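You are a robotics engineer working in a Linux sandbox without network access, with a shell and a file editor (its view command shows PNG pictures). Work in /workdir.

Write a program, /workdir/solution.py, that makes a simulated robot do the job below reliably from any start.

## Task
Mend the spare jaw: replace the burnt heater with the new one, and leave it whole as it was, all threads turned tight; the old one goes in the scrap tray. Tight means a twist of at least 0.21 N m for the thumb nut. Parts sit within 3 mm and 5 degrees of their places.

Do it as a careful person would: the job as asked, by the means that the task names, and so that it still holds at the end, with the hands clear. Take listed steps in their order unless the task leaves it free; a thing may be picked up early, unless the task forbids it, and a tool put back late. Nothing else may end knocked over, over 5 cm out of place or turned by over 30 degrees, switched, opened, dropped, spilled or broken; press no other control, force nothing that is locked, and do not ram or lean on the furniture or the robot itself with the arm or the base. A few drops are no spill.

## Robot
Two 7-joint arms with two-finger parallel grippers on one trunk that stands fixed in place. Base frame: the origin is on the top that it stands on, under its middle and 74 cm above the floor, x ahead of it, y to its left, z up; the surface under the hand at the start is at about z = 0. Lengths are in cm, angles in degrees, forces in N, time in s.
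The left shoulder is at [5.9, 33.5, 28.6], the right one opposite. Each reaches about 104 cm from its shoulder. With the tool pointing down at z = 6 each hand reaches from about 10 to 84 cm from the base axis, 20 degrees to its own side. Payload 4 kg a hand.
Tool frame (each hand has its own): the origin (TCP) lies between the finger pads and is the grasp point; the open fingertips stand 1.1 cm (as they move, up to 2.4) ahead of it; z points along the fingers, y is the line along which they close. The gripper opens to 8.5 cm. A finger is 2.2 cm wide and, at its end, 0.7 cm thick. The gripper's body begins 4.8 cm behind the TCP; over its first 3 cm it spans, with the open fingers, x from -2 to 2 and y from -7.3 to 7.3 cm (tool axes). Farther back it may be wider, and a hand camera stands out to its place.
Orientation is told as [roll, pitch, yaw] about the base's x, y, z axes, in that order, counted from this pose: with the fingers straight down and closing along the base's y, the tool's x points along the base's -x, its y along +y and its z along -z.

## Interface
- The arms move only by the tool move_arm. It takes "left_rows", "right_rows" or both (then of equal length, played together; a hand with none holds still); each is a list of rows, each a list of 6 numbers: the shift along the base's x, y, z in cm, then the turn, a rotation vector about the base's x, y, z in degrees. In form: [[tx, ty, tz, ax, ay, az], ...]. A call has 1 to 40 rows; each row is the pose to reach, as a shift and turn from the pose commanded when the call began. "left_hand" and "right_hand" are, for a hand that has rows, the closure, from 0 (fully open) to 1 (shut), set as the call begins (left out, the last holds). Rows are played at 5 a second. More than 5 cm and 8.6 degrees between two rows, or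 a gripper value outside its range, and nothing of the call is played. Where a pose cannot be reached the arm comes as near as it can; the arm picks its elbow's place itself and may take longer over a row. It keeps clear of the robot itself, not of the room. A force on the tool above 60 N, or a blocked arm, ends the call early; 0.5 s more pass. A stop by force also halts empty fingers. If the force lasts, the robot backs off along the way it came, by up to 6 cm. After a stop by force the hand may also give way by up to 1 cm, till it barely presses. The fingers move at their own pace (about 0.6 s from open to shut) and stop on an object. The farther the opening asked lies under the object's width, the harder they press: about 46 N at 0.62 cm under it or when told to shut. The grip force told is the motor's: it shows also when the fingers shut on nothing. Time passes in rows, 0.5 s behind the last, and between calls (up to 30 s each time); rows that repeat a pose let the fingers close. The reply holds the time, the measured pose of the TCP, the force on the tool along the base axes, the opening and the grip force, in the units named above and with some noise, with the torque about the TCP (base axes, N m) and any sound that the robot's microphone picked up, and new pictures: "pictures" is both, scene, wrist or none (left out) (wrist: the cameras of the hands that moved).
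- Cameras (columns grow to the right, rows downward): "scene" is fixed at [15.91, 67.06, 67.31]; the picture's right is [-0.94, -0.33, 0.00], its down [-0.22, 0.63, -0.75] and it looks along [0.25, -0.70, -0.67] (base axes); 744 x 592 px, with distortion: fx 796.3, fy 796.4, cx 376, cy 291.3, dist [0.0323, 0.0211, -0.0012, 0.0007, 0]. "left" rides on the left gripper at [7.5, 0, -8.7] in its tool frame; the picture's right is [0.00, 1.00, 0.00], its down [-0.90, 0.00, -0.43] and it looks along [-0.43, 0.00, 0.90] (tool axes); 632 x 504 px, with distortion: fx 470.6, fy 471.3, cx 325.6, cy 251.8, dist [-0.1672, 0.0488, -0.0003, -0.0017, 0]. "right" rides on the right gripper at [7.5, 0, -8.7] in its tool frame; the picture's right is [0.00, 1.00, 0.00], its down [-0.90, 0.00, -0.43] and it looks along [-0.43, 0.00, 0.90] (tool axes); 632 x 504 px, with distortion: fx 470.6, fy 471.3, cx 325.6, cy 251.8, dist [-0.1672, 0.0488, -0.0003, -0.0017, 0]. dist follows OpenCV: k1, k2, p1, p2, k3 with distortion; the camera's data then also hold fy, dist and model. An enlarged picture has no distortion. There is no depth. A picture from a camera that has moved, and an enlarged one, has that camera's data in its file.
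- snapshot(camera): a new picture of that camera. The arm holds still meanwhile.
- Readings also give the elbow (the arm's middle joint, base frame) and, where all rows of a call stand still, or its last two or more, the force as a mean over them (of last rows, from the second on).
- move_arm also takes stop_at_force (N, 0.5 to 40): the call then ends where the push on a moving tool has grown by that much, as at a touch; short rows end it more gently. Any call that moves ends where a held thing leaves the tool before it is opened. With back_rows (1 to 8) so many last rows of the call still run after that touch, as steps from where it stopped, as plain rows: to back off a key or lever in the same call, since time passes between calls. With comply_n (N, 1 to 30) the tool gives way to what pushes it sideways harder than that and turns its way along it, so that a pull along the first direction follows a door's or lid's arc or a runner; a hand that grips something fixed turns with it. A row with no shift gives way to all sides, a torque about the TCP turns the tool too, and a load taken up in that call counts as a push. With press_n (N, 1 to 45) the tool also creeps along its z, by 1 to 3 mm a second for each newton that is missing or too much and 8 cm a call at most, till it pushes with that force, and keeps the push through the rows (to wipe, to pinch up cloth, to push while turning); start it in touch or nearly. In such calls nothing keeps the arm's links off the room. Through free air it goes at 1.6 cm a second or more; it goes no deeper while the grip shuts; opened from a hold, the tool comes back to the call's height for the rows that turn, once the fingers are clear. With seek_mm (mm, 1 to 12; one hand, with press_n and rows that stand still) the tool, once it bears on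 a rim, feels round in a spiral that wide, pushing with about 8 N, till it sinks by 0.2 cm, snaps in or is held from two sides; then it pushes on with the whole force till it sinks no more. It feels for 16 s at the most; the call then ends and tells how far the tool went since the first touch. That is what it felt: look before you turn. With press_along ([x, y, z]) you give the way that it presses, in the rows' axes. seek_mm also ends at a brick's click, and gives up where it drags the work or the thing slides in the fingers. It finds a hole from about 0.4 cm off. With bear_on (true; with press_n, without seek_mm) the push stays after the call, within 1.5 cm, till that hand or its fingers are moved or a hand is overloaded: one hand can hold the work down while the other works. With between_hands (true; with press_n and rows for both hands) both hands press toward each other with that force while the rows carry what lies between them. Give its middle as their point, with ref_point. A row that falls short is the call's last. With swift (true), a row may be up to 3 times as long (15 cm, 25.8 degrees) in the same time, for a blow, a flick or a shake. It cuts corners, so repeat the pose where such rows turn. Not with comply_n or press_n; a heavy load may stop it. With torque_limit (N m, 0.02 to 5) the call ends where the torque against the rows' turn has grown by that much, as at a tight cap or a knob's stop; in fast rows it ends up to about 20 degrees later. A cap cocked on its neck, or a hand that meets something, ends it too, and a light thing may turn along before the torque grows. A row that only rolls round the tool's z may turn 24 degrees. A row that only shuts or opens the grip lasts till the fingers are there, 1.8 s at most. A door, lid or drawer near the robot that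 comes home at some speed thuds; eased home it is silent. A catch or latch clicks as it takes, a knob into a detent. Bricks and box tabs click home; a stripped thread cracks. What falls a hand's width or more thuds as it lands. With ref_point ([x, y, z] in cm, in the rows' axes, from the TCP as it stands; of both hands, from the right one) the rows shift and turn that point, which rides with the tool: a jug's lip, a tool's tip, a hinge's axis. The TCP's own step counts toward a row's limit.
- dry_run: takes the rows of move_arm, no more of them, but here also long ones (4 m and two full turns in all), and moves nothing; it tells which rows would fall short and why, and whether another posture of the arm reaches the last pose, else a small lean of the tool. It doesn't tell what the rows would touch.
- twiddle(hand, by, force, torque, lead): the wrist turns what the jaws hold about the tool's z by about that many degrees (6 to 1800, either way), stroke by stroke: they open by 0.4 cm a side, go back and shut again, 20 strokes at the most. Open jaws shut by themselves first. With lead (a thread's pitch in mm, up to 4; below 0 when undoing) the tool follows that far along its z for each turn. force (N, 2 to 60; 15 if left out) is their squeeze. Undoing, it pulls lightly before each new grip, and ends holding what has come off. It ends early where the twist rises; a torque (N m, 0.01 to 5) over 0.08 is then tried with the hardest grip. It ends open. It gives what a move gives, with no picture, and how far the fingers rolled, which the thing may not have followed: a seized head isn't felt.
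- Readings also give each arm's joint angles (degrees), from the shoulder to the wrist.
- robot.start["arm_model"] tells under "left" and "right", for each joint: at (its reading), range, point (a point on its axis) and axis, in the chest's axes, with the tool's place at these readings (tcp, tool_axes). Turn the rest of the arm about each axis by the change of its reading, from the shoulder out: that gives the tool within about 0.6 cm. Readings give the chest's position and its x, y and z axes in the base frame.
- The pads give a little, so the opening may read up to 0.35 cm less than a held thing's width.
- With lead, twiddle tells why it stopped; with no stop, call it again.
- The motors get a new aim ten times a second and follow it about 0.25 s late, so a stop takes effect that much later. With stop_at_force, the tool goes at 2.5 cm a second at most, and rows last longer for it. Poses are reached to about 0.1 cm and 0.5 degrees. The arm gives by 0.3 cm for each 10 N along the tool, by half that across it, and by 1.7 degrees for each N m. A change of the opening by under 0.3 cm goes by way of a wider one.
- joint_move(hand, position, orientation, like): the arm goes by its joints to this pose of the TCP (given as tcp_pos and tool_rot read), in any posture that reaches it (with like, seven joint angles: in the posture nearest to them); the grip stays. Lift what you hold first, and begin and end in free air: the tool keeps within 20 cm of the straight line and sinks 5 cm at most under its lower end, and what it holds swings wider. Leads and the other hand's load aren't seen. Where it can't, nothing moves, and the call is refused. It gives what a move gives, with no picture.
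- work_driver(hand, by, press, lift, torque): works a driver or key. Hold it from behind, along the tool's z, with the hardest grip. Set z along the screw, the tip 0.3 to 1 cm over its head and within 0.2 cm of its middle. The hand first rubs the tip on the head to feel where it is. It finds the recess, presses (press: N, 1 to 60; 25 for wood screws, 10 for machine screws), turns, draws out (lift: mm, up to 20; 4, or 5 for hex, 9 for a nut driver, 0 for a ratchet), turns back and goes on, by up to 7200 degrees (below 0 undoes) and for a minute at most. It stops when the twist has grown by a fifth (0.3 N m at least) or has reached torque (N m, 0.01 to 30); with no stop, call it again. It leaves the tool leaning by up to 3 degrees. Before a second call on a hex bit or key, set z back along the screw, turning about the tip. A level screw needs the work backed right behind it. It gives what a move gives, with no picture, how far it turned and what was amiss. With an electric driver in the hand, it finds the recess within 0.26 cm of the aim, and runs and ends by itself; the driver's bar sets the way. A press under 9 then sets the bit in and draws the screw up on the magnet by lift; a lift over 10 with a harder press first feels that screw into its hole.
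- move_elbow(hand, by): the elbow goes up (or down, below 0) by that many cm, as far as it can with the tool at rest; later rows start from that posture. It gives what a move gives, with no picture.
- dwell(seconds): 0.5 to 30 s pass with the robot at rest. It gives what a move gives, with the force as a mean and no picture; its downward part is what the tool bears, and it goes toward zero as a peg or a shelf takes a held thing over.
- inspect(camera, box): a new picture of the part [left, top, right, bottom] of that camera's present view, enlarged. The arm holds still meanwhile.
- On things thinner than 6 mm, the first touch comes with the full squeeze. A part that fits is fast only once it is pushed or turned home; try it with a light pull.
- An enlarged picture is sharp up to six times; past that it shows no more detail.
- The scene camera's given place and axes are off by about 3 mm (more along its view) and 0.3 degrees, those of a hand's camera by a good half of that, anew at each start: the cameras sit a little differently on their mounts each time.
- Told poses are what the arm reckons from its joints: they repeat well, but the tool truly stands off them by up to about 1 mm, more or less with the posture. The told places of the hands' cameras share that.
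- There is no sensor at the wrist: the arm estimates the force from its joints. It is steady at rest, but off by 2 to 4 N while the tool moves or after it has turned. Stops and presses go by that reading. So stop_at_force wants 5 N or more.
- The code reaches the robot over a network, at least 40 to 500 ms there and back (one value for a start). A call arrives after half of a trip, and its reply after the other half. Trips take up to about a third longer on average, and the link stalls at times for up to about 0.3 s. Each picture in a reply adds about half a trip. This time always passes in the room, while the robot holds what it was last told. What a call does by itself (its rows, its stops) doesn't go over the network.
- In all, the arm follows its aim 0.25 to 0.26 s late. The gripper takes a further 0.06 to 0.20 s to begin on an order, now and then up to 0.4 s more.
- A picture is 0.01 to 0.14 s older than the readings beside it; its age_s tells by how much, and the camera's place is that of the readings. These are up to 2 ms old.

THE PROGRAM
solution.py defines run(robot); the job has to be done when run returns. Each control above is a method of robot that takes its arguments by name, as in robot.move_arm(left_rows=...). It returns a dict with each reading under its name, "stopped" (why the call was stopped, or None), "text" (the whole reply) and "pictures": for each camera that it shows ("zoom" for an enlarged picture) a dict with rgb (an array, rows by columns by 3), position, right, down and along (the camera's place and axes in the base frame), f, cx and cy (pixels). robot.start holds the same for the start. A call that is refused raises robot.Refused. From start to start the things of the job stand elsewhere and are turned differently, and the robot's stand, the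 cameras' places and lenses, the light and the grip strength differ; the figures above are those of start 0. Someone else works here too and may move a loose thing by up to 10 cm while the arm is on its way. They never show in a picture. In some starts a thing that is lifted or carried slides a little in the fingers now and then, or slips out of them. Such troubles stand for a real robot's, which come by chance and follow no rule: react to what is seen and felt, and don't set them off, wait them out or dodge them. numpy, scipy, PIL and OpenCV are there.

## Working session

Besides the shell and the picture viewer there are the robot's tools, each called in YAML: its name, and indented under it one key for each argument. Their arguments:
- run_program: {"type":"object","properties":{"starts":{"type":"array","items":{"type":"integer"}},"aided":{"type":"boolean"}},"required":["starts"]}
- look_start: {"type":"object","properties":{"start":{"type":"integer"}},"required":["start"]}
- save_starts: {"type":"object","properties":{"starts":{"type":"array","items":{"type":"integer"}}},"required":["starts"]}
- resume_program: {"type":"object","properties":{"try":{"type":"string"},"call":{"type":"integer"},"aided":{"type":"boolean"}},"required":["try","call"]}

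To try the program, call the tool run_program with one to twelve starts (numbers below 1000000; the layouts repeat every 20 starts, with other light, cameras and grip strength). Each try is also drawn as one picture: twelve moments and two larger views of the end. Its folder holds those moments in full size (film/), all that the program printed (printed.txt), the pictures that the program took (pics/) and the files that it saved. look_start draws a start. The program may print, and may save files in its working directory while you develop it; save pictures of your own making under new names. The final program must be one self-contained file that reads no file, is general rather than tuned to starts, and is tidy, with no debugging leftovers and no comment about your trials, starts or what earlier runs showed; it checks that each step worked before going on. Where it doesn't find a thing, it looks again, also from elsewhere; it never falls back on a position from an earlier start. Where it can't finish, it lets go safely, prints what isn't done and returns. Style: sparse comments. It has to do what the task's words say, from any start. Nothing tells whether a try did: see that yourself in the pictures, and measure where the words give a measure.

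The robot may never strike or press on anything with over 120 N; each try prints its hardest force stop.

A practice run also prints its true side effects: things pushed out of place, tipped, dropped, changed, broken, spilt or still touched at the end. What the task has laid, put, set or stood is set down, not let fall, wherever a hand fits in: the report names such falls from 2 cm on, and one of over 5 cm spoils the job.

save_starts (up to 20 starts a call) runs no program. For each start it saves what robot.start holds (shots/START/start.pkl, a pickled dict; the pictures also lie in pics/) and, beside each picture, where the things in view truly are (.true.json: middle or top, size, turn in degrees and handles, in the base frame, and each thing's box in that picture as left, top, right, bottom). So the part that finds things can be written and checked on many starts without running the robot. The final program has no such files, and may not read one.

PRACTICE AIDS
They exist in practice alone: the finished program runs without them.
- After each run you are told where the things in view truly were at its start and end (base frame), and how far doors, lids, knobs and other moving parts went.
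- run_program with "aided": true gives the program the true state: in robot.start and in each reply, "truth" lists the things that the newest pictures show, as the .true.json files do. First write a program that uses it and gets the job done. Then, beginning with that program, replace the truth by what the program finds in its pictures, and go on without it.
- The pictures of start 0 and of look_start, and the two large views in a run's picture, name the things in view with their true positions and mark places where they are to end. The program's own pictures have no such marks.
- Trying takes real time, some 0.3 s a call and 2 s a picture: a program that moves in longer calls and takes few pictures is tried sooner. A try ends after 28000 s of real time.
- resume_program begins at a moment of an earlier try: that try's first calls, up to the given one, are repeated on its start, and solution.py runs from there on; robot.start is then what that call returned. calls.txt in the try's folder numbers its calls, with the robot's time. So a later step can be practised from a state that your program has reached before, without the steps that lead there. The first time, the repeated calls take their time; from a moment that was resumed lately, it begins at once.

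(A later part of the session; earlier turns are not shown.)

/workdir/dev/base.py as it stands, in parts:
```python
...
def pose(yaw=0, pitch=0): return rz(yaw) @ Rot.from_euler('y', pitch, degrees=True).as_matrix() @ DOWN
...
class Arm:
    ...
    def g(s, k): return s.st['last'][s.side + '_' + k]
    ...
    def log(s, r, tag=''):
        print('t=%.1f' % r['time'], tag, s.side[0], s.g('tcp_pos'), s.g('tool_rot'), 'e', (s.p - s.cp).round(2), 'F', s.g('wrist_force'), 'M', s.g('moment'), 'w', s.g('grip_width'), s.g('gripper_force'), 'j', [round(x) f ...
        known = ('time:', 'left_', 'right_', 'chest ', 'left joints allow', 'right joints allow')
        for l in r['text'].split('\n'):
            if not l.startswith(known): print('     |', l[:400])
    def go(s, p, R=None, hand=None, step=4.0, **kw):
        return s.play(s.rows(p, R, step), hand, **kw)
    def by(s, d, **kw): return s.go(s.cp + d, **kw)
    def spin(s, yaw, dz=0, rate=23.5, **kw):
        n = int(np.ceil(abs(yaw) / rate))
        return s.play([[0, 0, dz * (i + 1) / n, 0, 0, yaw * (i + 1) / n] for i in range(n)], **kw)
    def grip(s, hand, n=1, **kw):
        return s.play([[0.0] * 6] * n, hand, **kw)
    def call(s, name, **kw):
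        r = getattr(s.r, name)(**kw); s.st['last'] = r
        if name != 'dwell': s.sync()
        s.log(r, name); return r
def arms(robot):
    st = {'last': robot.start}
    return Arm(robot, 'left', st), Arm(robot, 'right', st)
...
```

run_program:
  starts: [0,20,42,43,48,62,63,68,40,60]
  aided: true

```text
start 0: the program ran to its end; ended at 711 s after 296 calls; force stops 0; side effects: none; picture: runs/008_start0/film.png
truly, at the start (base frame, cm): new heater middle [27.7, 23.2, 0.8], turned 152.0 degrees; crimp bar middle [31.5, -5.0, 5.0], turned -90.0 degrees; spacer sleeve middle [31.5, 1.2, 6.6], turned -90.0 degrees; spacer sleeve middle [31.5, -11.2, 6.6], turned -90.0 degrees; thumb nut middle [31.5, 1.2, 8.2], turned -90.0 degrees; thumb nut middle [31.5, -11.2, 8.2], turned -90.0 degrees; scrap top [31.5, -30.0, 0.5], turned -90.0 degrees; leaflet middle [60.8, -8.4, 13.3], turned -101.0 degrees; scrap tray middle [31.5, -30.0, 1.5], turned -90.0 degrees
truly, at the end (base frame, cm): crimp bar middle [31.5, -4.9, 5.0], turned -90.0 degrees; spacer sleeve middle [31.5, 1.3, 6.6], turned -90.0 degrees; spacer sleeve middle [31.5, -11.1, 6.6], turned -90.0 degrees; thumb nut middle [31.5, 1.2, 8.2], turned -105.0 degrees; thumb nut middle [31.5, -11.2, 8.2], turned -110.0 degrees; burnt heater middle [31.5, -28.0, 1.3], turned -90.0 degrees; scrap top [31.5, -30.0, 0.5], turned -90.0 degrees; leaflet middle [60.8, -8.4, 13.3], turned -101.0 degrees; scrap tray middle [31.5, -30.0, 1.5], turned -90.0 degrees

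start 20: the program ran to its end; ended at 700 s after 302 calls; force stops 0; side effects: none; picture: runs/008_start20/film.png
truly, at the start (base frame, cm): new heater middle [27.7, 23.2, 0.8], turned 152.0 degrees; crimp bar middle [31.5, -5.0, 5.0], turned -90.0 degrees; spacer sleeve middle [31.5, 1.2, 6.6], turned -90.0 degrees; spacer sleeve middle [31.5, -11.2, 6.6], turned -90.0 degrees; thumb nut middle [31.5, 1.2, 8.2], turned -90.0 degrees; thumb nut middle [31.5, -11.2, 8.2], turned -90.0 degrees; scrap top [31.5, -30.0, 0.5], turned -90.0 degrees; leaflet middle [60.8, -8.4, 13.3], turned -101.0 degrees; scrap tray middle [31.5, -30.0, 1.5], turned -90.0 degrees
truly, at the end (base frame, cm): crimp bar middle [31.5, -4.9, 5.0], turned -90.0 degrees; spacer sleeve middle [31.5, 1.3, 6.6], turned -90.0 degrees; spacer sleeve middle [20.3, -30.6, 0.8], turned -108.0 degrees; thumb nut middle [31.5, 1.2, 8.2], turned -132.0 degrees; thumb nut middle [31.5, -11.2, 8.2], turned 168.0 degrees; burnt heater middle [31.5, -28.1, 1.3], turned -90.0 degrees; scrap top [31.5, -30.0, 0.5], turned -90.0 degrees; leaflet middle [60.8, -8.4, 13.3], turned -101.0 degrees; scrap tray middle [31.5, -30.0, 1.5], turned -90.0 degrees

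start 42: the program ran to its end; ended at 672 s after 285 calls; force stops 0; side effects: none; picture: runs/008_start42/film.png
truly, at the start (base frame, cm): new heater middle [32.3, 16.9, 0.8], turned -34.0 degrees; crimp bar middle [31.5, 0.0, 5.0], turned -90.0 degrees; spacer sleeve middle [31.5, 6.2, 6.6], turned -90.0 degrees; spacer sleeve middle [31.5, -6.2, 6.6], turned -90.0 degrees; thumb nut middle [31.5, 6.2, 8.2], turned -90.0 degrees; thumb nut middle [31.5, -6.2, 8.2], turned -90.0 degrees; scrap top [31.5, -25.0, 0.5], turned -90.0 degrees; leaflet middle [58.2, -12.6, 13.3], turned -89.0 degrees; scrap tray middle [31.5, -25.0, 1.5], turned -90.0 degrees
truly, at the end (base frame, cm): crimp bar middle [31.5, 0.1, 5.0], turned -90.0 degrees; spacer sleeve middle [31.5, 6.3, 6.6], turned -90.0 degrees; spacer sleeve middle [31.5, -6.1, 6.6], turned -90.0 degrees; thumb nut middle [31.5, 6.2, 8.2], turned -102.0 degrees; thumb nut middle [31.5, -6.2, 8.2], turned -95.0 degrees; burnt heater middle [31.6, -23.0, 1.3], turned -90.0 degrees; scrap top [31.5, -25.0, 0.5], turned -90.0 degrees; leaflet middle [58.2, -12.6, 13.3], turned -89.0 degrees; scrap tray middle [31.5, -25.0, 1.5], turned -90.0 degrees

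start 43: the program ran to its end; ended at 740 s after 285 calls; force stops 0; side effects: none; picture: runs/008_start43/film.png
truly, at the start (base frame, cm): new heater middle [42.7, 19.9, 0.8], turned 160.0 degrees; crimp bar middle [31.5, 5.0, 5.0], turned -90.0 degrees; spacer sleeve middle [31.5, 11.2, 6.6], turned -90.0 degrees; spacer sleeve middle [31.5, -1.2, 6.6], turned -90.0 degrees; thumb nut middle [31.5, 11.2, 8.2], turned -90.0 degrees; thumb nut middle [31.5, -1.2, 8.2], turned -90.0 degrees; scrap top [31.5, -20.0, 0.5], turned -90.0 degrees; leaflet middle [61.2, -3.6, 13.3], turned -84.0 degrees; scrap tray middle [31.5, -20.0, 1.5], turned -90.0 degrees
truly, at the end (base frame, cm): crimp bar middle [31.5, 5.1, 5.0], turned -90.0 degrees; spacer sleeve middle [31.5, 11.3, 6.6], turned -90.0 degrees; spacer sleeve middle [31.5, -1.1, 6.6], turned -90.0 degrees; thumb nut middle [31.5, 11.2, 8.2], turned -97.0 degrees; thumb nut middle [31.5, -1.2, 8.2], turned -139.0 degrees; burnt heater middle [31.5, -18.0, 1.3], turned -90.0 degrees; scrap top [31.5, -20.0, 0.5], turned -90.0 degrees; scrap tray middle [31.5, -20.0, 1.5], turned -90.0 degrees; leaflet middle [61.2, -3.6, 13.3], turned -84.0 degrees

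start 48: the program ran to its end; ended at 668 s after 287 calls; force stops 0; side effects: none; picture: runs/008_start48/film.png
truly, at the start (base frame, cm): new heater middle [26.9, 21.6, 0.8], turned -87.0 degrees; crimp bar middle [31.5, 0.0, 5.0], turned -90.0 degrees; spacer sleeve middle [31.5, 6.2, 6.6], turned -90.0 degrees; spacer sleeve middle [31.5, -6.2, 6.6], turned -90.0 degrees; thumb nut middle [31.5, 6.2, 8.2], turned -90.0 degrees; thumb nut middle [31.5, -6.2, 8.2], turned -90.0 degrees; scrap top [31.5, -25.0, 0.5], turned -90.0 degrees; scrap tray middle [31.5, -25.0, 1.5], turned -90.0 degrees; leaflet middle [61.2, 8.2, 13.3], turned -103.0 degrees
truly, at the end (base frame, cm): crimp bar middle [31.5, 0.1, 5.0], turned -90.0 degrees; spacer sleeve middle [31.5, 6.3, 6.6], turned -90.0 degrees; spacer sleeve middle [31.5, -6.1, 6.6], turned -90.0 degrees; thumb nut middle [31.5, 6.2, 8.2], turned -103.0 degrees; thumb nut middle [31.5, -6.2, 8.2], turned -89.0 degrees; burnt heater middle [31.5, -23.1, 1.3], turned -90.0 degrees; scrap top [31.5, -25.0, 0.5], turned -90.0 degrees; scrap tray middle [31.5, -25.0, 1.5], turned -90.0 degrees; leaflet middle [61.2, 8.2, 13.3], turned -103.0 degrees

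start 62: the program ran to its end; ended at 704 s after 304 calls; force stops 0; side effects: none; picture: runs/008_start62/film.png
truly, at the start (base frame, cm): new heater middle [32.3, 16.9, 0.8], turned -34.0 degrees; crimp bar middle [31.5, 0.0, 5.0], turned -90.0 degrees; spacer sleeve middle [31.5, 6.2, 6.6], turned -90.0 degrees; spacer sleeve middle [31.5, -6.2, 6.6], turned -90.0 degrees; thumb nut middle [31.5, 6.2, 8.2], turned -90.0 degrees; thumb nut middle [31.5, -6.2, 8.2], turned -90.0 degrees; scrap top [31.5, -25.0, 0.5], turned -90.0 degrees; leaflet middle [58.2, -12.6, 13.3], turned -89.0 degrees; scrap tray middle [31.5, -25.0, 1.5], turned -90.0 degrees
truly, at the end (base frame, cm): crimp bar middle [31.5, 0.1, 5.0], turned -90.0 degrees; spacer sleeve middle [31.5, 6.3, 6.6], turned -90.0 degrees; spacer sleeve middle [31.5, -6.1, 6.6], turned -90.0 degrees; thumb nut middle [31.5, 6.2, 8.2], turned -122.0 degrees; thumb nut middle [31.5, -6.2, 8.2], turned -107.0 degrees; burnt heater middle [31.5, -23.1, 1.3], turned -90.0 degrees; scrap top [31.5, -25.0, 0.5], turned -90.0 degrees; leaflet middle [58.2, -12.6, 13.3], turned -89.0 degrees; scrap tray middle [31.5, -25.0, 1.5], turned -90.0 degrees

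start 63: the program crashed; ended at 322 s after 124 calls; force stops 0; side effects: sj nut1 on the floor; picture: runs/008_start63/film.png
truly, at the start (base frame, cm): new heater middle [42.7, 19.9, 0.8], turned 160.0 degrees; crimp bar middle [31.5, 5.0, 5.0], turned -90.0 degrees; spacer sleeve middle [31.5, 11.2, 6.6], turned -90.0 degrees; spacer sleeve middle [31.5, -1.2, 6.6], turned -90.0 degrees; thumb nut middle [31.5, 11.2, 8.2], turned -90.0 degrees; thumb nut middle [31.5, -1.2, 8.2], turned -90.0 degrees; scrap top [31.5, -20.0, 0.5], turned -90.0 degrees; leaflet middle [61.2, -3.6, 13.3], turned -84.0 degrees; scrap tray middle [31.5, -20.0, 1.5], turned -90.0 degrees
truly, at the end (base frame, cm): new heater middle [42.7, 19.9, 0.8], turned 160.0 degrees; crimp bar middle [31.5, 5.0, 5.0], turned -90.0 degrees; spacer sleeve middle [31.5, 11.2, 6.6], turned -90.0 degrees; spacer sleeve middle [31.5, -1.2, 6.6], turned -90.0 degrees; scrap top [31.5, -20.0, 0.5], turned -90.0 degrees; leaflet middle [61.2, -3.6, 13.3], turned -84.0 degrees; scrap tray middle [31.5, -20.0, 1.5], turned -90.0 degrees
Traceback (most recent call last):
  File "solution.py", line 149, in run
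    h = where(robot, 'burnt', C)
  File "solution.py", line 81, in where
    t = min(T, key=lambda t: np.hypot(*(np.array(t['centre'][:2]) - near[:2])))
ValueError: min() iterable argument is empty

start 68: the program ran to its end; ended at 893 s after 356 calls; force stops 0; side effects: none; picture: runs/008_start68/film.png
truly, at the start (base frame, cm): new heater middle [26.9, 21.6, 0.8], turned -87.0 degrees; crimp bar middle [31.5, 0.0, 5.0], turned -90.0 degrees; spacer sleeve middle [31.5, 6.2, 6.6], turned -90.0 degrees; spacer sleeve middle [31.5, -6.2, 6.6], turned -90.0 degrees; thumb nut middle [31.5, 6.2, 8.2], turned -90.0 degrees; thumb nut middle [31.5, -6.2, 8.2], turned -90.0 degrees; scrap top [31.5, -25.0, 0.5], turned -90.0 degrees; leaflet middle [61.2, 8.2, 13.3], turned -103.0 degrees; scrap tray middle [31.5, -25.0, 1.5], turned -90.0 degrees
truly, at the end (base frame, cm): new heater middle [21.0, 17.8, 0.8], turned -90.0 degrees; crimp bar middle [41.4, -0.1, 1.0], turned -90.0 degrees; spacer sleeve middle [20.0, -11.0, 0.8], turned -90.0 degrees; spacer sleeve middle [20.0, -17.0, 0.8], turned -90.0 degrees; thumb nut middle [20.1, 1.2, 0.8], turned 180.0 degrees; thumb nut middle [31.5, -6.2, 8.2], turned -76.0 degrees; burnt heater middle [31.5, -23.0, 1.3], turned -90.0 degrees; scrap top [31.5, -25.0, 0.5], turned -90.0 degrees; scrap tray middle [31.5, -25.0, 1.5], turned -90.0 degrees; leaflet middle [61.2, 8.2, 13.3], turned -103.0 degrees

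start 40: the program ran to its end; ended at 627 s after 290 calls; force stops 0; side effects: none; picture: runs/008_start40/film.png
truly, at the start (base frame, cm): new heater middle [27.7, 23.2, 0.8], turned 152.0 degrees; crimp bar middle [31.5, -5.0, 5.0], turned -90.0 degrees; spacer sleeve middle [31.5, 1.2, 6.6], turned -90.0 degrees; spacer sleeve middle [31.5, -11.2, 6.6], turned -90.0 degrees; thumb nut middle [31.5, 1.2, 8.2], turned -90.0 degrees; thumb nut middle [31.5, -11.2, 8.2], turned -90.0 degrees; scrap top [31.5, -30.0, 0.5], turned -90.0 degrees; scrap tray middle [31.5, -30.0, 1.5], turned -90.0 degrees; leaflet middle [60.8, -8.4, 13.3], turned -101.0 degrees
truly, at the end (base frame, cm): crimp bar middle [31.5, -4.9, 5.0], turned -90.0 degrees; spacer sleeve middle [31.5, 1.3, 6.6], turned -90.0 degrees; spacer sleeve middle [31.5, -11.1, 6.6], turned -90.0 degrees; thumb nut middle [31.5, 1.2, 8.2], turned -102.0 degrees; thumb nut middle [31.5, -11.2, 8.2], turned -104.0 degrees; burnt heater middle [31.6, -28.1, 1.3], turned -90.0 degrees; scrap top [31.5, -30.0, 0.5], turned -90.0 degrees; leaflet middle [60.8, -8.4, 13.3], turned -101.0 degrees; scrap tray middle [31.5, -30.0, 1.5], turned -90.0 degrees

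start 60: the program ran to its end; ended at 756 s after 368 calls; force stops 0; side effects: none; picture: runs/008_start60/film.png
truly, at the start (base frame, cm): new heater middle [27.7, 23.2, 0.8], turned 152.0 degrees; crimp bar middle [31.5, -5.0, 5.0], turned -90.0 degrees; spacer sleeve middle [31.5, 1.2, 6.6], turned -90.0 degrees; spacer sleeve middle [31.5, -11.2, 6.6], turned -90.0 degrees; thumb nut middle [31.5, 1.2, 8.2], turned -90.0 degrees; thumb nut middle [31.5, -11.2, 8.2], turned -90.0 degrees; scrap top [31.5, -30.0, 0.5], turned -90.0 degrees; leaflet middle [60.8, -8.4, 13.3], turned -101.0 degrees; scrap tray middle [31.5, -30.0, 1.5], turned -90.0 degrees
truly, at the end (base frame, cm): crimp bar middle [31.5, -4.9, 5.0], turned -90.0 degrees; spacer sleeve middle [31.5, 1.3, 6.6], turned -90.0 degrees; spacer sleeve middle [31.5, -11.1, 6.6], turned -90.0 degrees; thumb nut middle [31.5, 1.2, 8.2], turned -50.0 degrees; thumb nut middle [31.5, -11.2, 8.2], turned -34.0 degrees; burnt heater middle [31.5, -28.0, 1.3], turned -90.0 degrees; scrap top [31.5, -30.0, 0.5], turned -90.0 degrees; leaflet middle [60.8, -8.4, 13.3], turned -101.0 degrees; scrap tray middle [31.5, -30.0, 1.5], turned -90.0 degrees
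```

```bash
cd /workdir
python3 - <<'EOF'
import re
for s in (0,20,42,43,48,62,40,60):
    L=open(f'runs/008_start{s}/log.txt').read().split('\n')
    out=[]
    for l in L:
        m=re.search(r'INS (\w+) \((.*?)\) want ([\d.]+) l \[.*?, .*?, (.*?)\]',l)
        if m: out.append('%s(%s)%+.2f'%(m[1],m[2].replace(' ',''),float(m[4])-float(m[3])))
    print(s,' '.join(out))
EOF
for s in 0 60; do echo == $s; grep -A2 -E "NUT (on|start|pull|tight)|twiddle" runs/008_start$s/log.txt | grep -E "NUT|T thumb|twiddle|\|" | sed -e 's/, /,/g' -e 's/ j \[.*//' -e 's/the commanded pose.*//' | cut -c1-170; done
```

```text
0 new(0.0,0.25)+0.45 new(0.0,0.18)+0.39 new(0.0,0.12)+0.29 new(0.0,0.07)+0.00 bar(0.0,0.25)+0.06 sleeve(0.0,0.25)-0.02 sleeve(0.0,0.25)+0.01
20 new(0.0,0.25)+0.33 new(0.0,0.18)+0.04 bar(0.0,0.25)+0.01 sleeve(0.0,0.25)+0.00 sleeve(0.0,0.25)+2.31 sleeve(0.0,0.18)+2.32 sleeve(0.0,0.12)+2.31 sleeve(0.0,0.07)+2.32 sleeve(0,0)+2.32
42 new(0.0,0.25)+0.05 bar(0.0,0.25)+4.51 bar(0.0,0.18)+0.06 sleeve(0.0,0.25)-0.01 sleeve(0.0,0.25)+0.09
43 new(0.0,0.25)+0.50 new(0.0,0.18)+0.26 new(0.0,0.12)-0.01 bar(0.0,0.25)-0.01 sleeve(0.0,0.25)+0.10 sleeve(0.0,0.25)+0.15
48 new(0.0,0.25)+0.41 new(0.0,0.18)+0.35 new(0.0,0.12)+0.31 new(0.0,0.07)+0.01 bar(0.0,0.25)+0.05 sleeve(0.0,0.25)+0.07 sleeve(0.0,0.25)-0.02
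62 new(0.0,0.25)+0.26 new(0.0,0.18)-0.01 bar(0.0,0.25)-0.01 sleeve(0.0,0.25)-0.01 sleeve(0.0,0.25)+0.02
40 new(0.0,0.25)+0.42 new(0.0,0.18)+0.44 new(0.0,0.12)+0.45 new(0.0,0.07)-0.02 bar(0.0,0.25)+0.04 sleeve(0.0,0.25)+2.65 sleeve(0.0,0.18)-0.05 sleeve(0.0,0.25)-0.04
60 new(0.0,0.25)+0.43 new(0.0,0.18)-0.01 bar(0.0,0.25)+0.04 sleeve(0.0,0.25)+2.69 sleeve(0.0,0.18)+0.00 sleeve(0.0,0.25)-0.19
== 0
t=429.9 NUT on l [31.57,1.24,10.57] [0.0,-0.1,-170.3] e [ 0.07 -0.08  0.  ] F [1.0,0.6,0.5] M [-0.09,0.03,0.07] w 2.82 45.9
     | stopped in row 10 (left hand): the force on the tool changed by as much as was asked; 
     T thumb nut [31.5,1.2,8.9] -80.0 0
t=433.8 NUT start l [31.37,1.22,10.49] [-0.1,0.0,10.1] e [-0.13 -0.1   0.18] F [-6.0,-1.7,-3.0] M [-0.2,-0.36,0.19] w 2.82 45.6
t=435.1 NUT pull l [31.38,1.22,10.49] [-0.1,0.0,9.9] e [-0.12 -0.1  -0.42] F [-5.1,-4.0,-16.1] M [-0.23,-0.4,0.2] w 2.82 45.6
     T thumb nut [31.5,1.2,8.9] 100.0 0
t=568.3 twiddle l [31.43,1.39,9.67] [-0.3,-0.3,104.6] e [0. 0. 0.] F [-1.9,1.3,-3.6] M [-0.2,-0.27,-0.11] w 4.19 0.1
     | fingers rolled: 1.0
     | strokes: 2
t=587.6 NUT on l [31.53,-11.23,10.8] [0.0,-0.1,-170.0] e [ 0.03 -0.03  0.  ] F [-1.4,0.7,0.3] M [0.04,-0.25,0.04] w 2.82 46.5
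     | stopped in row 9 (left hand): the force on the tool changed by as much as was asked; 
     T thumb nut [31.5,-11.3,9.1] -79.0 0
t=591.7 NUT start l [31.41,-11.17,10.56] [0.0,0.2,9.8] e [-0.09  0.03  0.02] F [-5.8,4.6,-8.4] M [-0.21,-0.54,0.07] w 2.82 45.2
t=593.0 NUT pull l [31.42,-11.17,10.57] [0.1,0.4,10.1] e [-0.08  0.03 -0.57] F [-4.9,1.3,-23.6] M [-0.15,-0.47,-0.03] w 2.82 45.9
     T thumb nut [31.5,-11.2,8.9] 101.0 0
t=704.4 NUT tight l [31.49,-11.2,10.0] [-0.4,0.2,159.4] e [0. 0. 0.] F [-2.1,1.7,-1.6] M [-0.13,-0.29,-0.06] w 2.82 45.9
     | stopped in row 9 (left hand): the torque grew by the amount asked; 
     T thumb nut [31.5,-11.2,8.2] -110.0 0
== 60
t=397.2 NUT on l [31.62,1.21,10.59] [0.0,0.0,-170.2] e [ 0.12 -0.11  0.  ] F [2.7,-1.1,0.3] M [-0.32,0.2,0.0] w 2.81 41.6
     | stopped in row 10 (left hand): the force on the tool changed by as much as was asked; 
     T thumb nut [31.5,1.2,8.9] -80.0 0
t=400.9 NUT start l [31.45,1.16,10.5] [-0.3,-0.3,10.0] e [-0.05 -0.16  0.17] F [0.7,2.3,2.8] M [-0.69,0.03,0.35] w 2.81 42.1
t=402.2 NUT pull l [31.45,1.16,10.51] [-0.2,-0.2,10.0] e [-0.05 -0.16 -0.42] F [3.0,-1.9,-10.7] M [-0.71,0.04,0.33] w 2.81 42.4
     T thumb nut [31.5,1.2,8.9] 100.0 0
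t=554.2 twiddle l [31.54,1.14,9.79] [0.2,-0.3,-48.2] e [0. 0. 0.] F [2.6,0.9,-0.8] M [-0.04,0.15,0.49] w 4.2 0.1
     | fingers rolled: 90.0
     | strokes: 2
t=575.4 NUT on l [31.48,-11.23,10.58] [0.1,-0.1,-170.0] e [-0.02 -0.03  0.  ] F [0.5,-0.2,2.3] M [-0.01,0.06,-0.06] w 2.81 41.4
     | stopped in row 10 (left hand): the force on the tool changed by as much as was asked; 
     T thumb nut [31.5,-11.2,8.9] -80.0 0
t=579.4 NUT start l [31.56,-11.21,10.48] [-0.2,-0.3,9.7] e [ 0.06 -0.01  0.16] F [3.3,1.1,3.7] M [-0.26,-0.03,0.35] w 2.81 41.5
t=580.6 NUT pull l [31.56,-11.21,10.48] [-0.1,-0.1,9.7] e [ 0.06 -0.01 -0.44] F [5.4,-2.0,-7.5] M [-0.41,-0.01,0.32] w 2.81 41.5
     T thumb nut [31.5,-11.2,8.9] 100.0 0
t=749.1 NUT tight l [31.42,-11.23,9.74] [-0.3,-0.4,5.9] e [-0.02  0.03 -0.01] F [2.0,2.3,-0.8] M [-0.03,0.03,0.22] w 2.88 41.7
     T thumb nut [31.5,-11.2,8.2] -34.0 0
```

```bash
cd /workdir; python3 - <<'EOF'
import re
for s in (0,20,42,43,48,62,40,60):
    L=open(f'runs/008_start{s}/log.txt').read().split('\n')
    out=[]
    for i,l in enumerate(L):
        m=re.search(r'(NUT in|NUT tight|twiddle|NUT on) l \[.*?, .*?, (.*?)\] \[.*?, .*?, (.*?)\].* M \[.*?, .*?, (.*?)\] w (\S+)',l)
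        if m:
            st='!' if 'stopped' in L[i+1] else ''
            if m[1]=='NUT on': out.append('\n   on:')
            elif m[1]=='NUT in': out.append('%s%s'%(m[4], '!@%s'%m[3] if st else ''))
            else: out.append('%s%s@%s M%s %s'%(m[1],st,m[3],m[4],' '.join(x.strip(' |') for x in L[i+1:i+4] if '|' in x and 'stopped in' not in x)))
        m=re.search(r'T thumb nut \[.*, (8.\d)\] (\S+)',l)
        if m and float(m[1])<8.7: out.append('<%s %s>'%(m[1],m[2]))
    print(s,' '.join(out))
EOF
echo; grep -nE "undo|pull|\|| up |put" runs/008_start63/log.txt | sed -e 's/, /,/g' -e 's/ j \[.*//' -e 's/the commanded pose.*//' -e 's/ M \[[^]]*\]//' | cut -c1-150 | sed -n '10,40p'
```

```text
0 
   on: -0.03 0.16 -0.1 0.06 0.22!@125.9 <8.6 35.0> 0.03 0.21!@116.9 <8.5 145.0> 0.09 -0.13 0.14 0.02 -0.05 -0.3!@108.4 <8.2 -102.0> twiddle@104.6 M-0.11 fingers rolled: 1.0 strokes: 2 stopped: the twist at the wrist rose to the torque asked for <8.2 -105.0> 
   on: -0.03 0.09 -0.06 -0.12 -0.13 -0.04 0.1 0.13 0.14 -0.04 -0.06 -0.08!@160.2 <8.2 -110.0> NUT tight!@159.4 M-0.06  <8.2 -110.0>
20 
   on: -0.13 -0.13 -0.04 0.01 0.03 -0.14 0.01 0.06 0.08 0.12 -0.09 0.09!@146.8 <8.2 -123.0> twiddle@138.8 M-0.02 fingers rolled: 1.0 strokes: 2 stopped: the twist at the wrist rose to the torque asked for <8.2 -132.0> 
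   on: 0.1 -0.07 0.01 -0.01 0.03 0.02 -0.04 0.03 -0.05 -0.01 -0.18 -0.1!@80.2 <8.2 170.0> NUT tight!@77.4 M-0.21  <8.2 168.0>
42 
   on: -0.39 -0.39 -0.39 -0.43 -0.45 -0.46 -0.42 -0.35 -0.49 -0.54 -0.31 -0.37!@170.2 <8.2 -101.0> twiddle@168.4 M0.01 fingers rolled: 2.0 strokes: 2 stopped: the twist at the wrist rose to the torque asked for <8.2 -102.0> 
   on: -0.48 -0.45 -0.59 -0.48 -0.4 -0.43 -0.61 -0.58 -0.4 -0.48 -0.38 -0.18!@174.5 <8.2 -95.0> NUT tight!@175.3 M-0.02  <8.2 -95.0>
43 
   on: -0.09 0.03 -0.11 -0.09 -0.14 -0.09 0.01 -0.12 -0.05 -0.01 0.17!@13.5 <8.2 -76.0> twiddle@-6.3 M0.13 fingers rolled: 11.0 strokes: 2 stopped: the twist at the wrist rose to the torque asked for <8.2 -97.0> 
   on: 0.06 -0.18 0.1 0.09 -0.06 0.05 -0.02 0.11 -0.05 0.15 -0.07 -0.29!@124.6 <8.2 -147.0> NUT tight!@130.3 M-0.25  <8.2 -140.0>
48 
   on: -0.08 -0.15 -0.03 -0.22 -0.18 -0.04 -0.18 -0.13 -0.14 -0.04 -0.01 -0.33!@169.4 <8.2 -101.0> twiddle@167.4 M-0.04 fingers rolled: 1.0 strokes: 2 stopped: the twist at the wrist rose to the torque asked for <8.2 -103.0> 
   on: -0.24 -0.15 -0.1 -0.03 -0.15 -0.17 -0.23 -0.11 0.01 -0.17 0.03 -0.5!@170.1 <8.2 -100.0> NUT tight!@-179.3 M-0.12  <8.2 -90.0>
62 
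   on: 0.13 -0.07 0.11 0.19 0.07 0.11 -0.04 0.02 0.03 -0.08 0.03 -0.43!@150.6 <8.2 -122.0> twiddle@147.2 M-0.13 fingers rolled: 2.0 strokes: 2 stopped: the twist at the wrist rose to the torque asked for <8.2 -122.0> 
   on: 0.1 -0.11 0.09!@84.0 -0.06 -0.02 0.1!@116.4 <8.6 -82.0> 0.08 -0.24 -0.05 0.25!@81.8 <8.4 -9.0> 0.15!@101.5 <8.3 -97.0> 0.06 0.25!@24.9 <8.2 -82.0> NUT tight@0.5 M0.11  <8.2 -107.0>
40 
   on: -0.1 -0.21 -0.37 -0.43 -0.29 -0.11 -0.3 -0.26 -0.32 -0.17 -0.15 -0.35!@172.0 <8.2 -99.0> twiddle@168.4 M0.05 fingers rolled: 1.0 strokes: 2 stopped: the twist at the wrist rose to the torque asked for <8.2 -102.0> 
   on: -0.23 -0.17 -0.3 -0.18 -0.33 -0.4 -0.13 -0.17 -0.09 -0.36 -0.17 -0.24!@160.5 <8.2 -110.0> NUT tight!@166.3 M0.01  <8.2 -104.0>
60 
   on: 0.25!@35.5 0.19!@53.8 0.32!@25.6 0.19!@50.3 0.26!@60.9 <8.6 98.0> 0.24!@70.5 <8.6 -21.0> 0.29!@39.6 <8.5 -171.0> 0.25!@31.1 <8.5 30.0> 0.23!@59.4 <8.4 -100.0> 0.32!@34.7 <8.4 104.0> 0.27!@57.9 <8.3 -29.0> 0.27!@43.8 <8.3 -175.0> 0.26!@41.9 <8.2 40.0> twiddle@-48.2 M0.49 fingers rolled: 90.0 strokes: 2 <8.2 -50.0> 
   on: 0.18!@44.3 0.18!@87.9 0.26!@22.6 0.19!@53.7 0.26!@45.2 <8.6 122.0> 0.2!@111.9 <8.6 44.0> 0.24!@49.1 <8.6 -98.0> 0.24!@58.9 <8.5 131.0> 0.22!@52.3 <8.5 -7.0> 0.29!@75.8 <8.4 -121.0> 0.28!@25.6 <8.4 74.0> 0.12!@64.8 <8.3 -52.0> 0.24!@30.2 <8.3 149.0> 0.3!@30.9 <8.2 -9.0> NUT tight@5.9 M0.22  <8.2 -34.0>

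26:t=67.9 undo l [31.42,11.19,10.35] [-0.7,0.3,24.8] e [-0.08 -0.01 -0.29] F [0.9,-8.2,-5.0] w 2.79 41.1
28:t=75.6 undo l [31.45,11.19,10.35] [-0.6,0.3,24.8] e [-0.05 -0.01 -0.35] F [1.4,-7.8,-6.5] w 2.79 41.2
30:t=83.2 undo l [31.41,11.16,10.44] [-0.6,0.4,24.7] e [-0.09 -0.04 -0.32] F [0.5,-8.2,-7.8] w 2.79 41.4
32:t=90.9 undo l [31.44,11.17,10.53] [-0.8,0.2,24.9] e [-0.06 -0.03 -0.3 ] F [2.4,-8.6,-5.3] w 2.79 40.5
34:t=98.7 undo l [31.4,11.18,10.54] [-0.6,0.4,24.5] e [-0.1  -0.02 -0.35] F [1.0,-8.2,-7.4] w 2.79 40.4
36:t=106.3 undo l [31.42,11.19,10.61] [-0.6,0.3,24.6] e [-0.08 -0.01 -0.34] F [1.4,-8.1,-5.9] w 2.79 41.0
38:t=114.1 undo l [31.49,11.46,10.89] [-0.3,-0.1,24.9] e [-0.01  0.26 -0.12] F [0.2,-0.9,-1.2] w 2.79 40.6
39:t=115.2 pull l [31.5,11.5,11.31] [-0.2,-0.1,24.9] e [ 0.   0.3 -0.1] F [0.3,-0.9,-1.1] w 2.79 41.0
40:t=116.0 nut up l [31.53,11.51,12.97] [-0.2,-0.1,24.8] e [ 0.03  0.31 -0.03] F [0.0,-0.7,-2.3] w 2.79 41.3
43:t=122.9 put l [19.99,6.3,2.37] [-0.1,0.0,-74.9] e [-0.01  0.3   0.  ] F [0.3,0.8,0.8] w 2.79 41.5
44:     | stopped in row 6 (left hand): the force on the tool changed by as much as was asked; 
50:t=135.2 undo l [31.44,-1.21,10.0] [-0.8,0.1,12.6] e [-0.06 -0.01 -0.26] F [2.8,-17.5,-9.9] w 2.79 40.6
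51:     | left hand out of reach,approached as far as the arm can: row 11 (row 11: joint 6,7 at its end (1 is at the shoulder); short by 0.2 cm and 12
53:t=143.5 undo l [31.45,-1.18,10.11] [-0.9,0.3,12.7] e [-0.05  0.02 -0.22] F [2.6,-16.1,-6.1] w 2.79 40.6
54:t=144.6 pull l [31.45,-1.18,10.11] [-0.9,0.3,12.7] e [-0.05  0.02 -0.62] F [4.3,-17.9,-14.8] w 2.79 40.9
57:t=154.3 undo l [31.44,-1.18,10.18] [-1.0,0.1,12.8] e [-0.06  0.02 -0.21] F [3.7,-15.6,-6.0] w 2.79 41.2
58:t=155.4 pull l [31.44,-1.18,10.18] [-1.0,0.2,12.8] e [-0.06  0.02 -0.61] F [4.5,-17.9,-14.9] w 2.79 40.5
61:t=165.1 undo l [31.34,-1.22,10.22] [-0.9,0.2,12.8] e [-0.16 -0.02 -0.23] F [0.7,-17.8,-6.0] w 2.79 40.7
62:t=166.3 pull l [31.34,-1.22,10.22] [-0.9,0.3,12.8] e [-0.16 -0.02 -0.63] F [1.6,-19.9,-14.6] w 2.79 40.5
65:t=176.0 undo l [31.41,-1.2,10.28] [-1.0,0.2,12.7] e [-0.09  0.   -0.23] F [2.3,-20.4,-7.4] w 2.79 40.9
66:t=177.1 pull l [31.41,-1.2,10.28] [-0.9,0.2,12.6] e [-0.09  0.   -0.63] F [2.9,-21.0,-15.1] w 2.79 40.2
69:t=186.7 undo l [31.3,-1.22,10.3] [-1.0,0.4,12.6] e [-0.2  -0.02 -0.28] F [0.5,-19.0,-6.1] w 2.79 40.6
71:t=195.4 undo l [31.38,-1.21,10.39] [-1.0,0.3,12.6] e [-0.12 -0.01 -0.25] F [0.8,-18.6,-9.8] w 2.79 40.7
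72:t=196.5 pull l [31.38,-1.21,10.39] [-0.9,0.4,12.6] e [-0.12 -0.01 -0.65] F [1.4,-19.6,-15.3] w 2.79 40.2
75:t=206.0 undo l [31.42,-1.2,10.46] [-1.0,0.1,12.6] e [-0.08  0.   -0.24] F [1.9,-15.9,-5.8] w 2.79 40.8
76:t=207.2 pull l [31.42,-1.2,10.46] [-1.1,0.1,12.6] e [-0.08  0.   -0.64] F [3.3,-21.0,-16.4] w 2.79 40.3
79:t=216.5 undo l [31.41,-1.18,10.48] [-1.0,0.1,12.8] e [-0.09  0.02 -0.28] F [2.3,-18.4,-5.7] w 2.79 40.9
81:t=225.6 undo l [31.4,-1.2,10.56] [-1.0,0.2,12.8] e [-0.1   0.   -0.27] F [2.9,-19.8,-7.1] w 2.79 40.4
83:t=234.3 undo l [31.4,-1.17,10.6] [-1.1,0.2,12.6] e [-0.1   0.03 -0.29] F [2.4,-20.3,-8.0] w 2.79 40.9
85:t=242.7 undo l [31.43,-1.18,10.69] [-1.2,0.1,12.6] e [-0.07  0.02 -0.26] F [2.7,-15.0,-5.8] w 2.79 41.1
87:t=250.6 undo l [31.34,-1.22,10.76] [-1.3,0.4,12.6] e [-0.16 -0.02 -0.25] F [0.1,-18.7,-5.8] w 2.85 40.9
```

```bash
cd /workdir; sed -n '1,12p;87,100p' runs/008_start63/log.txt | sed -e 's/, /,/g' -e 's/the commanded pose.*//' -e 's/ M \[[^]]*\]//' -e 's/ F \[[^]]*\]//' | cut -c1-200; echo; grep -E "MOVED|out of reach" runs/008_start{20,68}/log.txt | cut -c1-200 | head -8
cat > dev/e7.py <<'EOF'
def run(robot):
    import sys, json; sys.stdout = open("log.txt", "w", buffering=1)
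    L, R = arms(robot)
    T = robot.start['truth']
    nut = np.array([t for t in T if 'nut' in t['name']][0]['centre'])
    R.go([35, -45, 45], pose(0))
    L.go([30, 15, 36], pose(90))
    L.go([nut[0], nut[1], 16], pose(90), hand=0.5)
    L.go([nut[0], nut[1], 9.8])
    D = {}
    def ny(): return [t for t in robot.snapshot(camera='left')['truth'] if 'nut' in t['name']][0]['yaw']
    for name in ('open', 'shut'):
        D[name] = []
        if name == 'shut': L.grip(1.0)
        for d in [3] * 8 + [-3] * 20:
            L.spin(d); D[name].append((L.g('tool_rot')[2], L.g('moment')[2], L.g('grip_width')))
        if name == 'open': L.spin(36)
    D['grip'] = L.g('gripper_force')
    D['y1'] = ny()
    L.spin(-60, rate=4); D['y2'] = ny()
    L.spin(60 + 36 + 30); L.spin(-150); D['y3'] = ny()
    L.grip(0.5); L.spin(90)
    L.call('twiddle', hand='left', by=90, force=60, lead=1.25, torque=3.0); D['y4'] = ny()
    json.dump(D, open('d.json', 'w'))
    L.by([0, 0, 5])
EOF
cat dev/base.py dev/e7.py > solution.py
```

```text
t=3.6  r [34.94,-47.99,48.06] [0.1,0.1,-20.1] e [-0.06  0.01  0.06] w 8.53 0.1 j [-84,11,-73,70,11,107,175]
t=5.9  l [29.94,15.01,36.01] [0.1,-0.2,0.0] e [-0.06  0.01  0.01] w 8.53 0.2 j [108,37,122,100,-31,100,-166]
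t=7.5  l [31.5,5.01,19.96] [0.1,0.2,10.0] e [ 0.    0.01 -0.04] w 8.53 0.0 j [100,58,106,110,-55,92,-175]
t=8.8  l [31.49,5.18,19.99] [-0.1,0.0,24.5] e [-0.01  0.18 -0.01] w 8.53 0.0 j [91,78,125,110,-64,117,-175]
     | left hand out of reach,approached as far as the arm can: row 3 (row 3: joint 6,7 at its end (1 is at the shoulder); short by 0.2 cm and 8.0 degrees)
t=9.6  l [31.51,5.27,20.0] [-0.1,0.1,25.0] e [0.01 0.27 0.  ] w 8.53 0.0 j [91,78,125,110,-64,117,-176]
     | left hand out of reach,approached as far as the arm can: row 1 (row 1: joint 6,7 at its end (1 is at the shoulder); short by 0.1 cm and 7.0 degrees)
t=11.4  l [31.51,5.36,20.0] [-0.5,0.0,-75.1] e [0.01 0.36 0.  ] w 8.53 0.0 j [96,28,70,110,-30,64,-119]
t=12.3  l [31.45,11.49,15.93] [-0.5,-0.1,-74.8] e [-0.05  0.29 -0.07] w 8.53 0.0 j [90,26,69,121,-31,54,-109]
t=14.9  l [31.47,11.5,13.01] [-0.4,0.2,-155.0] e [-0.03  0.3   0.01] w 4.15 0.1 j [73,22,42,123,-22,42,-41]
t=15.7  l [31.48,11.5,9.71] [-0.5,0.2,-154.8] e [-0.02  0.3  -0.09] w 4.15 0.1 j [69,26,38,125,-27,37,-37]
t=19.7 undo l [31.43,11.17,10.0] [-0.6,0.2,24.9] e [-0.07 -0.03 -0.26] w 2.79 41.2 j [91,74,107,126,-68,94,-167]
t=250.6 undo l [31.34,-1.22,10.76] [-1.3,0.4,12.6] e [-0.16 -0.02 -0.25] w 2.85 40.9 j [94,90,118,110,-81,117,-175]
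t=254.8  l [31.54,-0.77,10.59] [-0.4,0.4,-167.1] e [ 0.04  0.43 -0.02] w 3.75 1.0 j [58,30,6,108,-4,42,-62]
t=258.7 undo l [31.42,-1.2,10.79] [-1.3,0.3,12.8] e [-0.08  0.   -0.29] w 2.88 40.5 j [94,89,118,110,-81,117,-176]
t=262.9  l [31.54,-0.76,10.71] [-0.5,0.6,-166.9] e [0.04 0.44 0.04] w 3.81 1.0 j [58,30,6,108,-4,43,-63]
t=266.9 undo l [31.45,-0.61,11.15] [-0.7,0.3,13.5] e [-0.05  0.59  0.01] w 2.88 40.4 j [94,89,119,110,-80,117,-175]
t=268.0 pull l [31.55,-0.63,11.46] [-0.6,0.3,13.5] e [ 0.05  0.57 -0.08] w 2.88 40.6 j [94,89,119,109,-79,117,-175]
t=268.8 nut up l [31.52,-0.6,12.97] [-0.6,0.3,13.5] e [ 0.02  0.6  -0.03] w 2.88 41.2 j [94,87,120,108,-77,117,-175]
t=270.5  l [27.9,-0.2,12.95] [-0.6,0.1,-18.4] e [ 7.9  -0.2  -0.05] w 2.88 41.2 j [100,85,119,113,-74,115,-144]
     | left hand out of reach,approached as far as the arm can: row 5 (row 5: the arm would meet the robot's body; short by 0.8 cm and 7.0 degrees)
t=271.2  l [27.81,-0.28,11.72] [-0.6,0.1,-18.6] e [ 7.81 -0.28  8.72] w 2.88 40.8 j [99,88,120,114,-76,116,-143]
     | left hand out of reach,approached as far as the arm can: row 1 (row 1: the arm would meet the robot's body; short by 2.1 cm and 0.0 degrees)
t=273.0 put l [27.82,-0.29,11.2] [-0.6,0.1,-18.6] e [ 7.82 -0.29  9.  ] w 2.88 41.2 j [99,89,120,114,-77,117,-143]
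t=274.0  l [27.82,-0.29,11.2] [-0.6,0.1,-18.6] e [ 7.82 -0.29  9.  ] w 4.15 0.0 j [99,89,120,114,-77,117,-143]
t=275.2  l [27.78,-0.28,23.04] [-0.8,0.1,-18.6] e [ 7.78 -0.28  9.04] w 4.15 0.0 j [105,64,114,104,-59,106,-153]

runs/008_start68/log.txt:MOVED new
runs/008_start68/log.txt:     | left hand out of reach, approached as far as the arm can: row 2 (row 2: joint 4 at its end (1 is at the shoulder); short by 0.7 cm and 0.0 degrees)
runs/008_start68/log.txt:     | left hand out of reach, approached as far as the arm can: row 2 (row 2: joint 4 at its end (1 is at the shoulder); short by 1.4 cm and 0.0 degrees)
```

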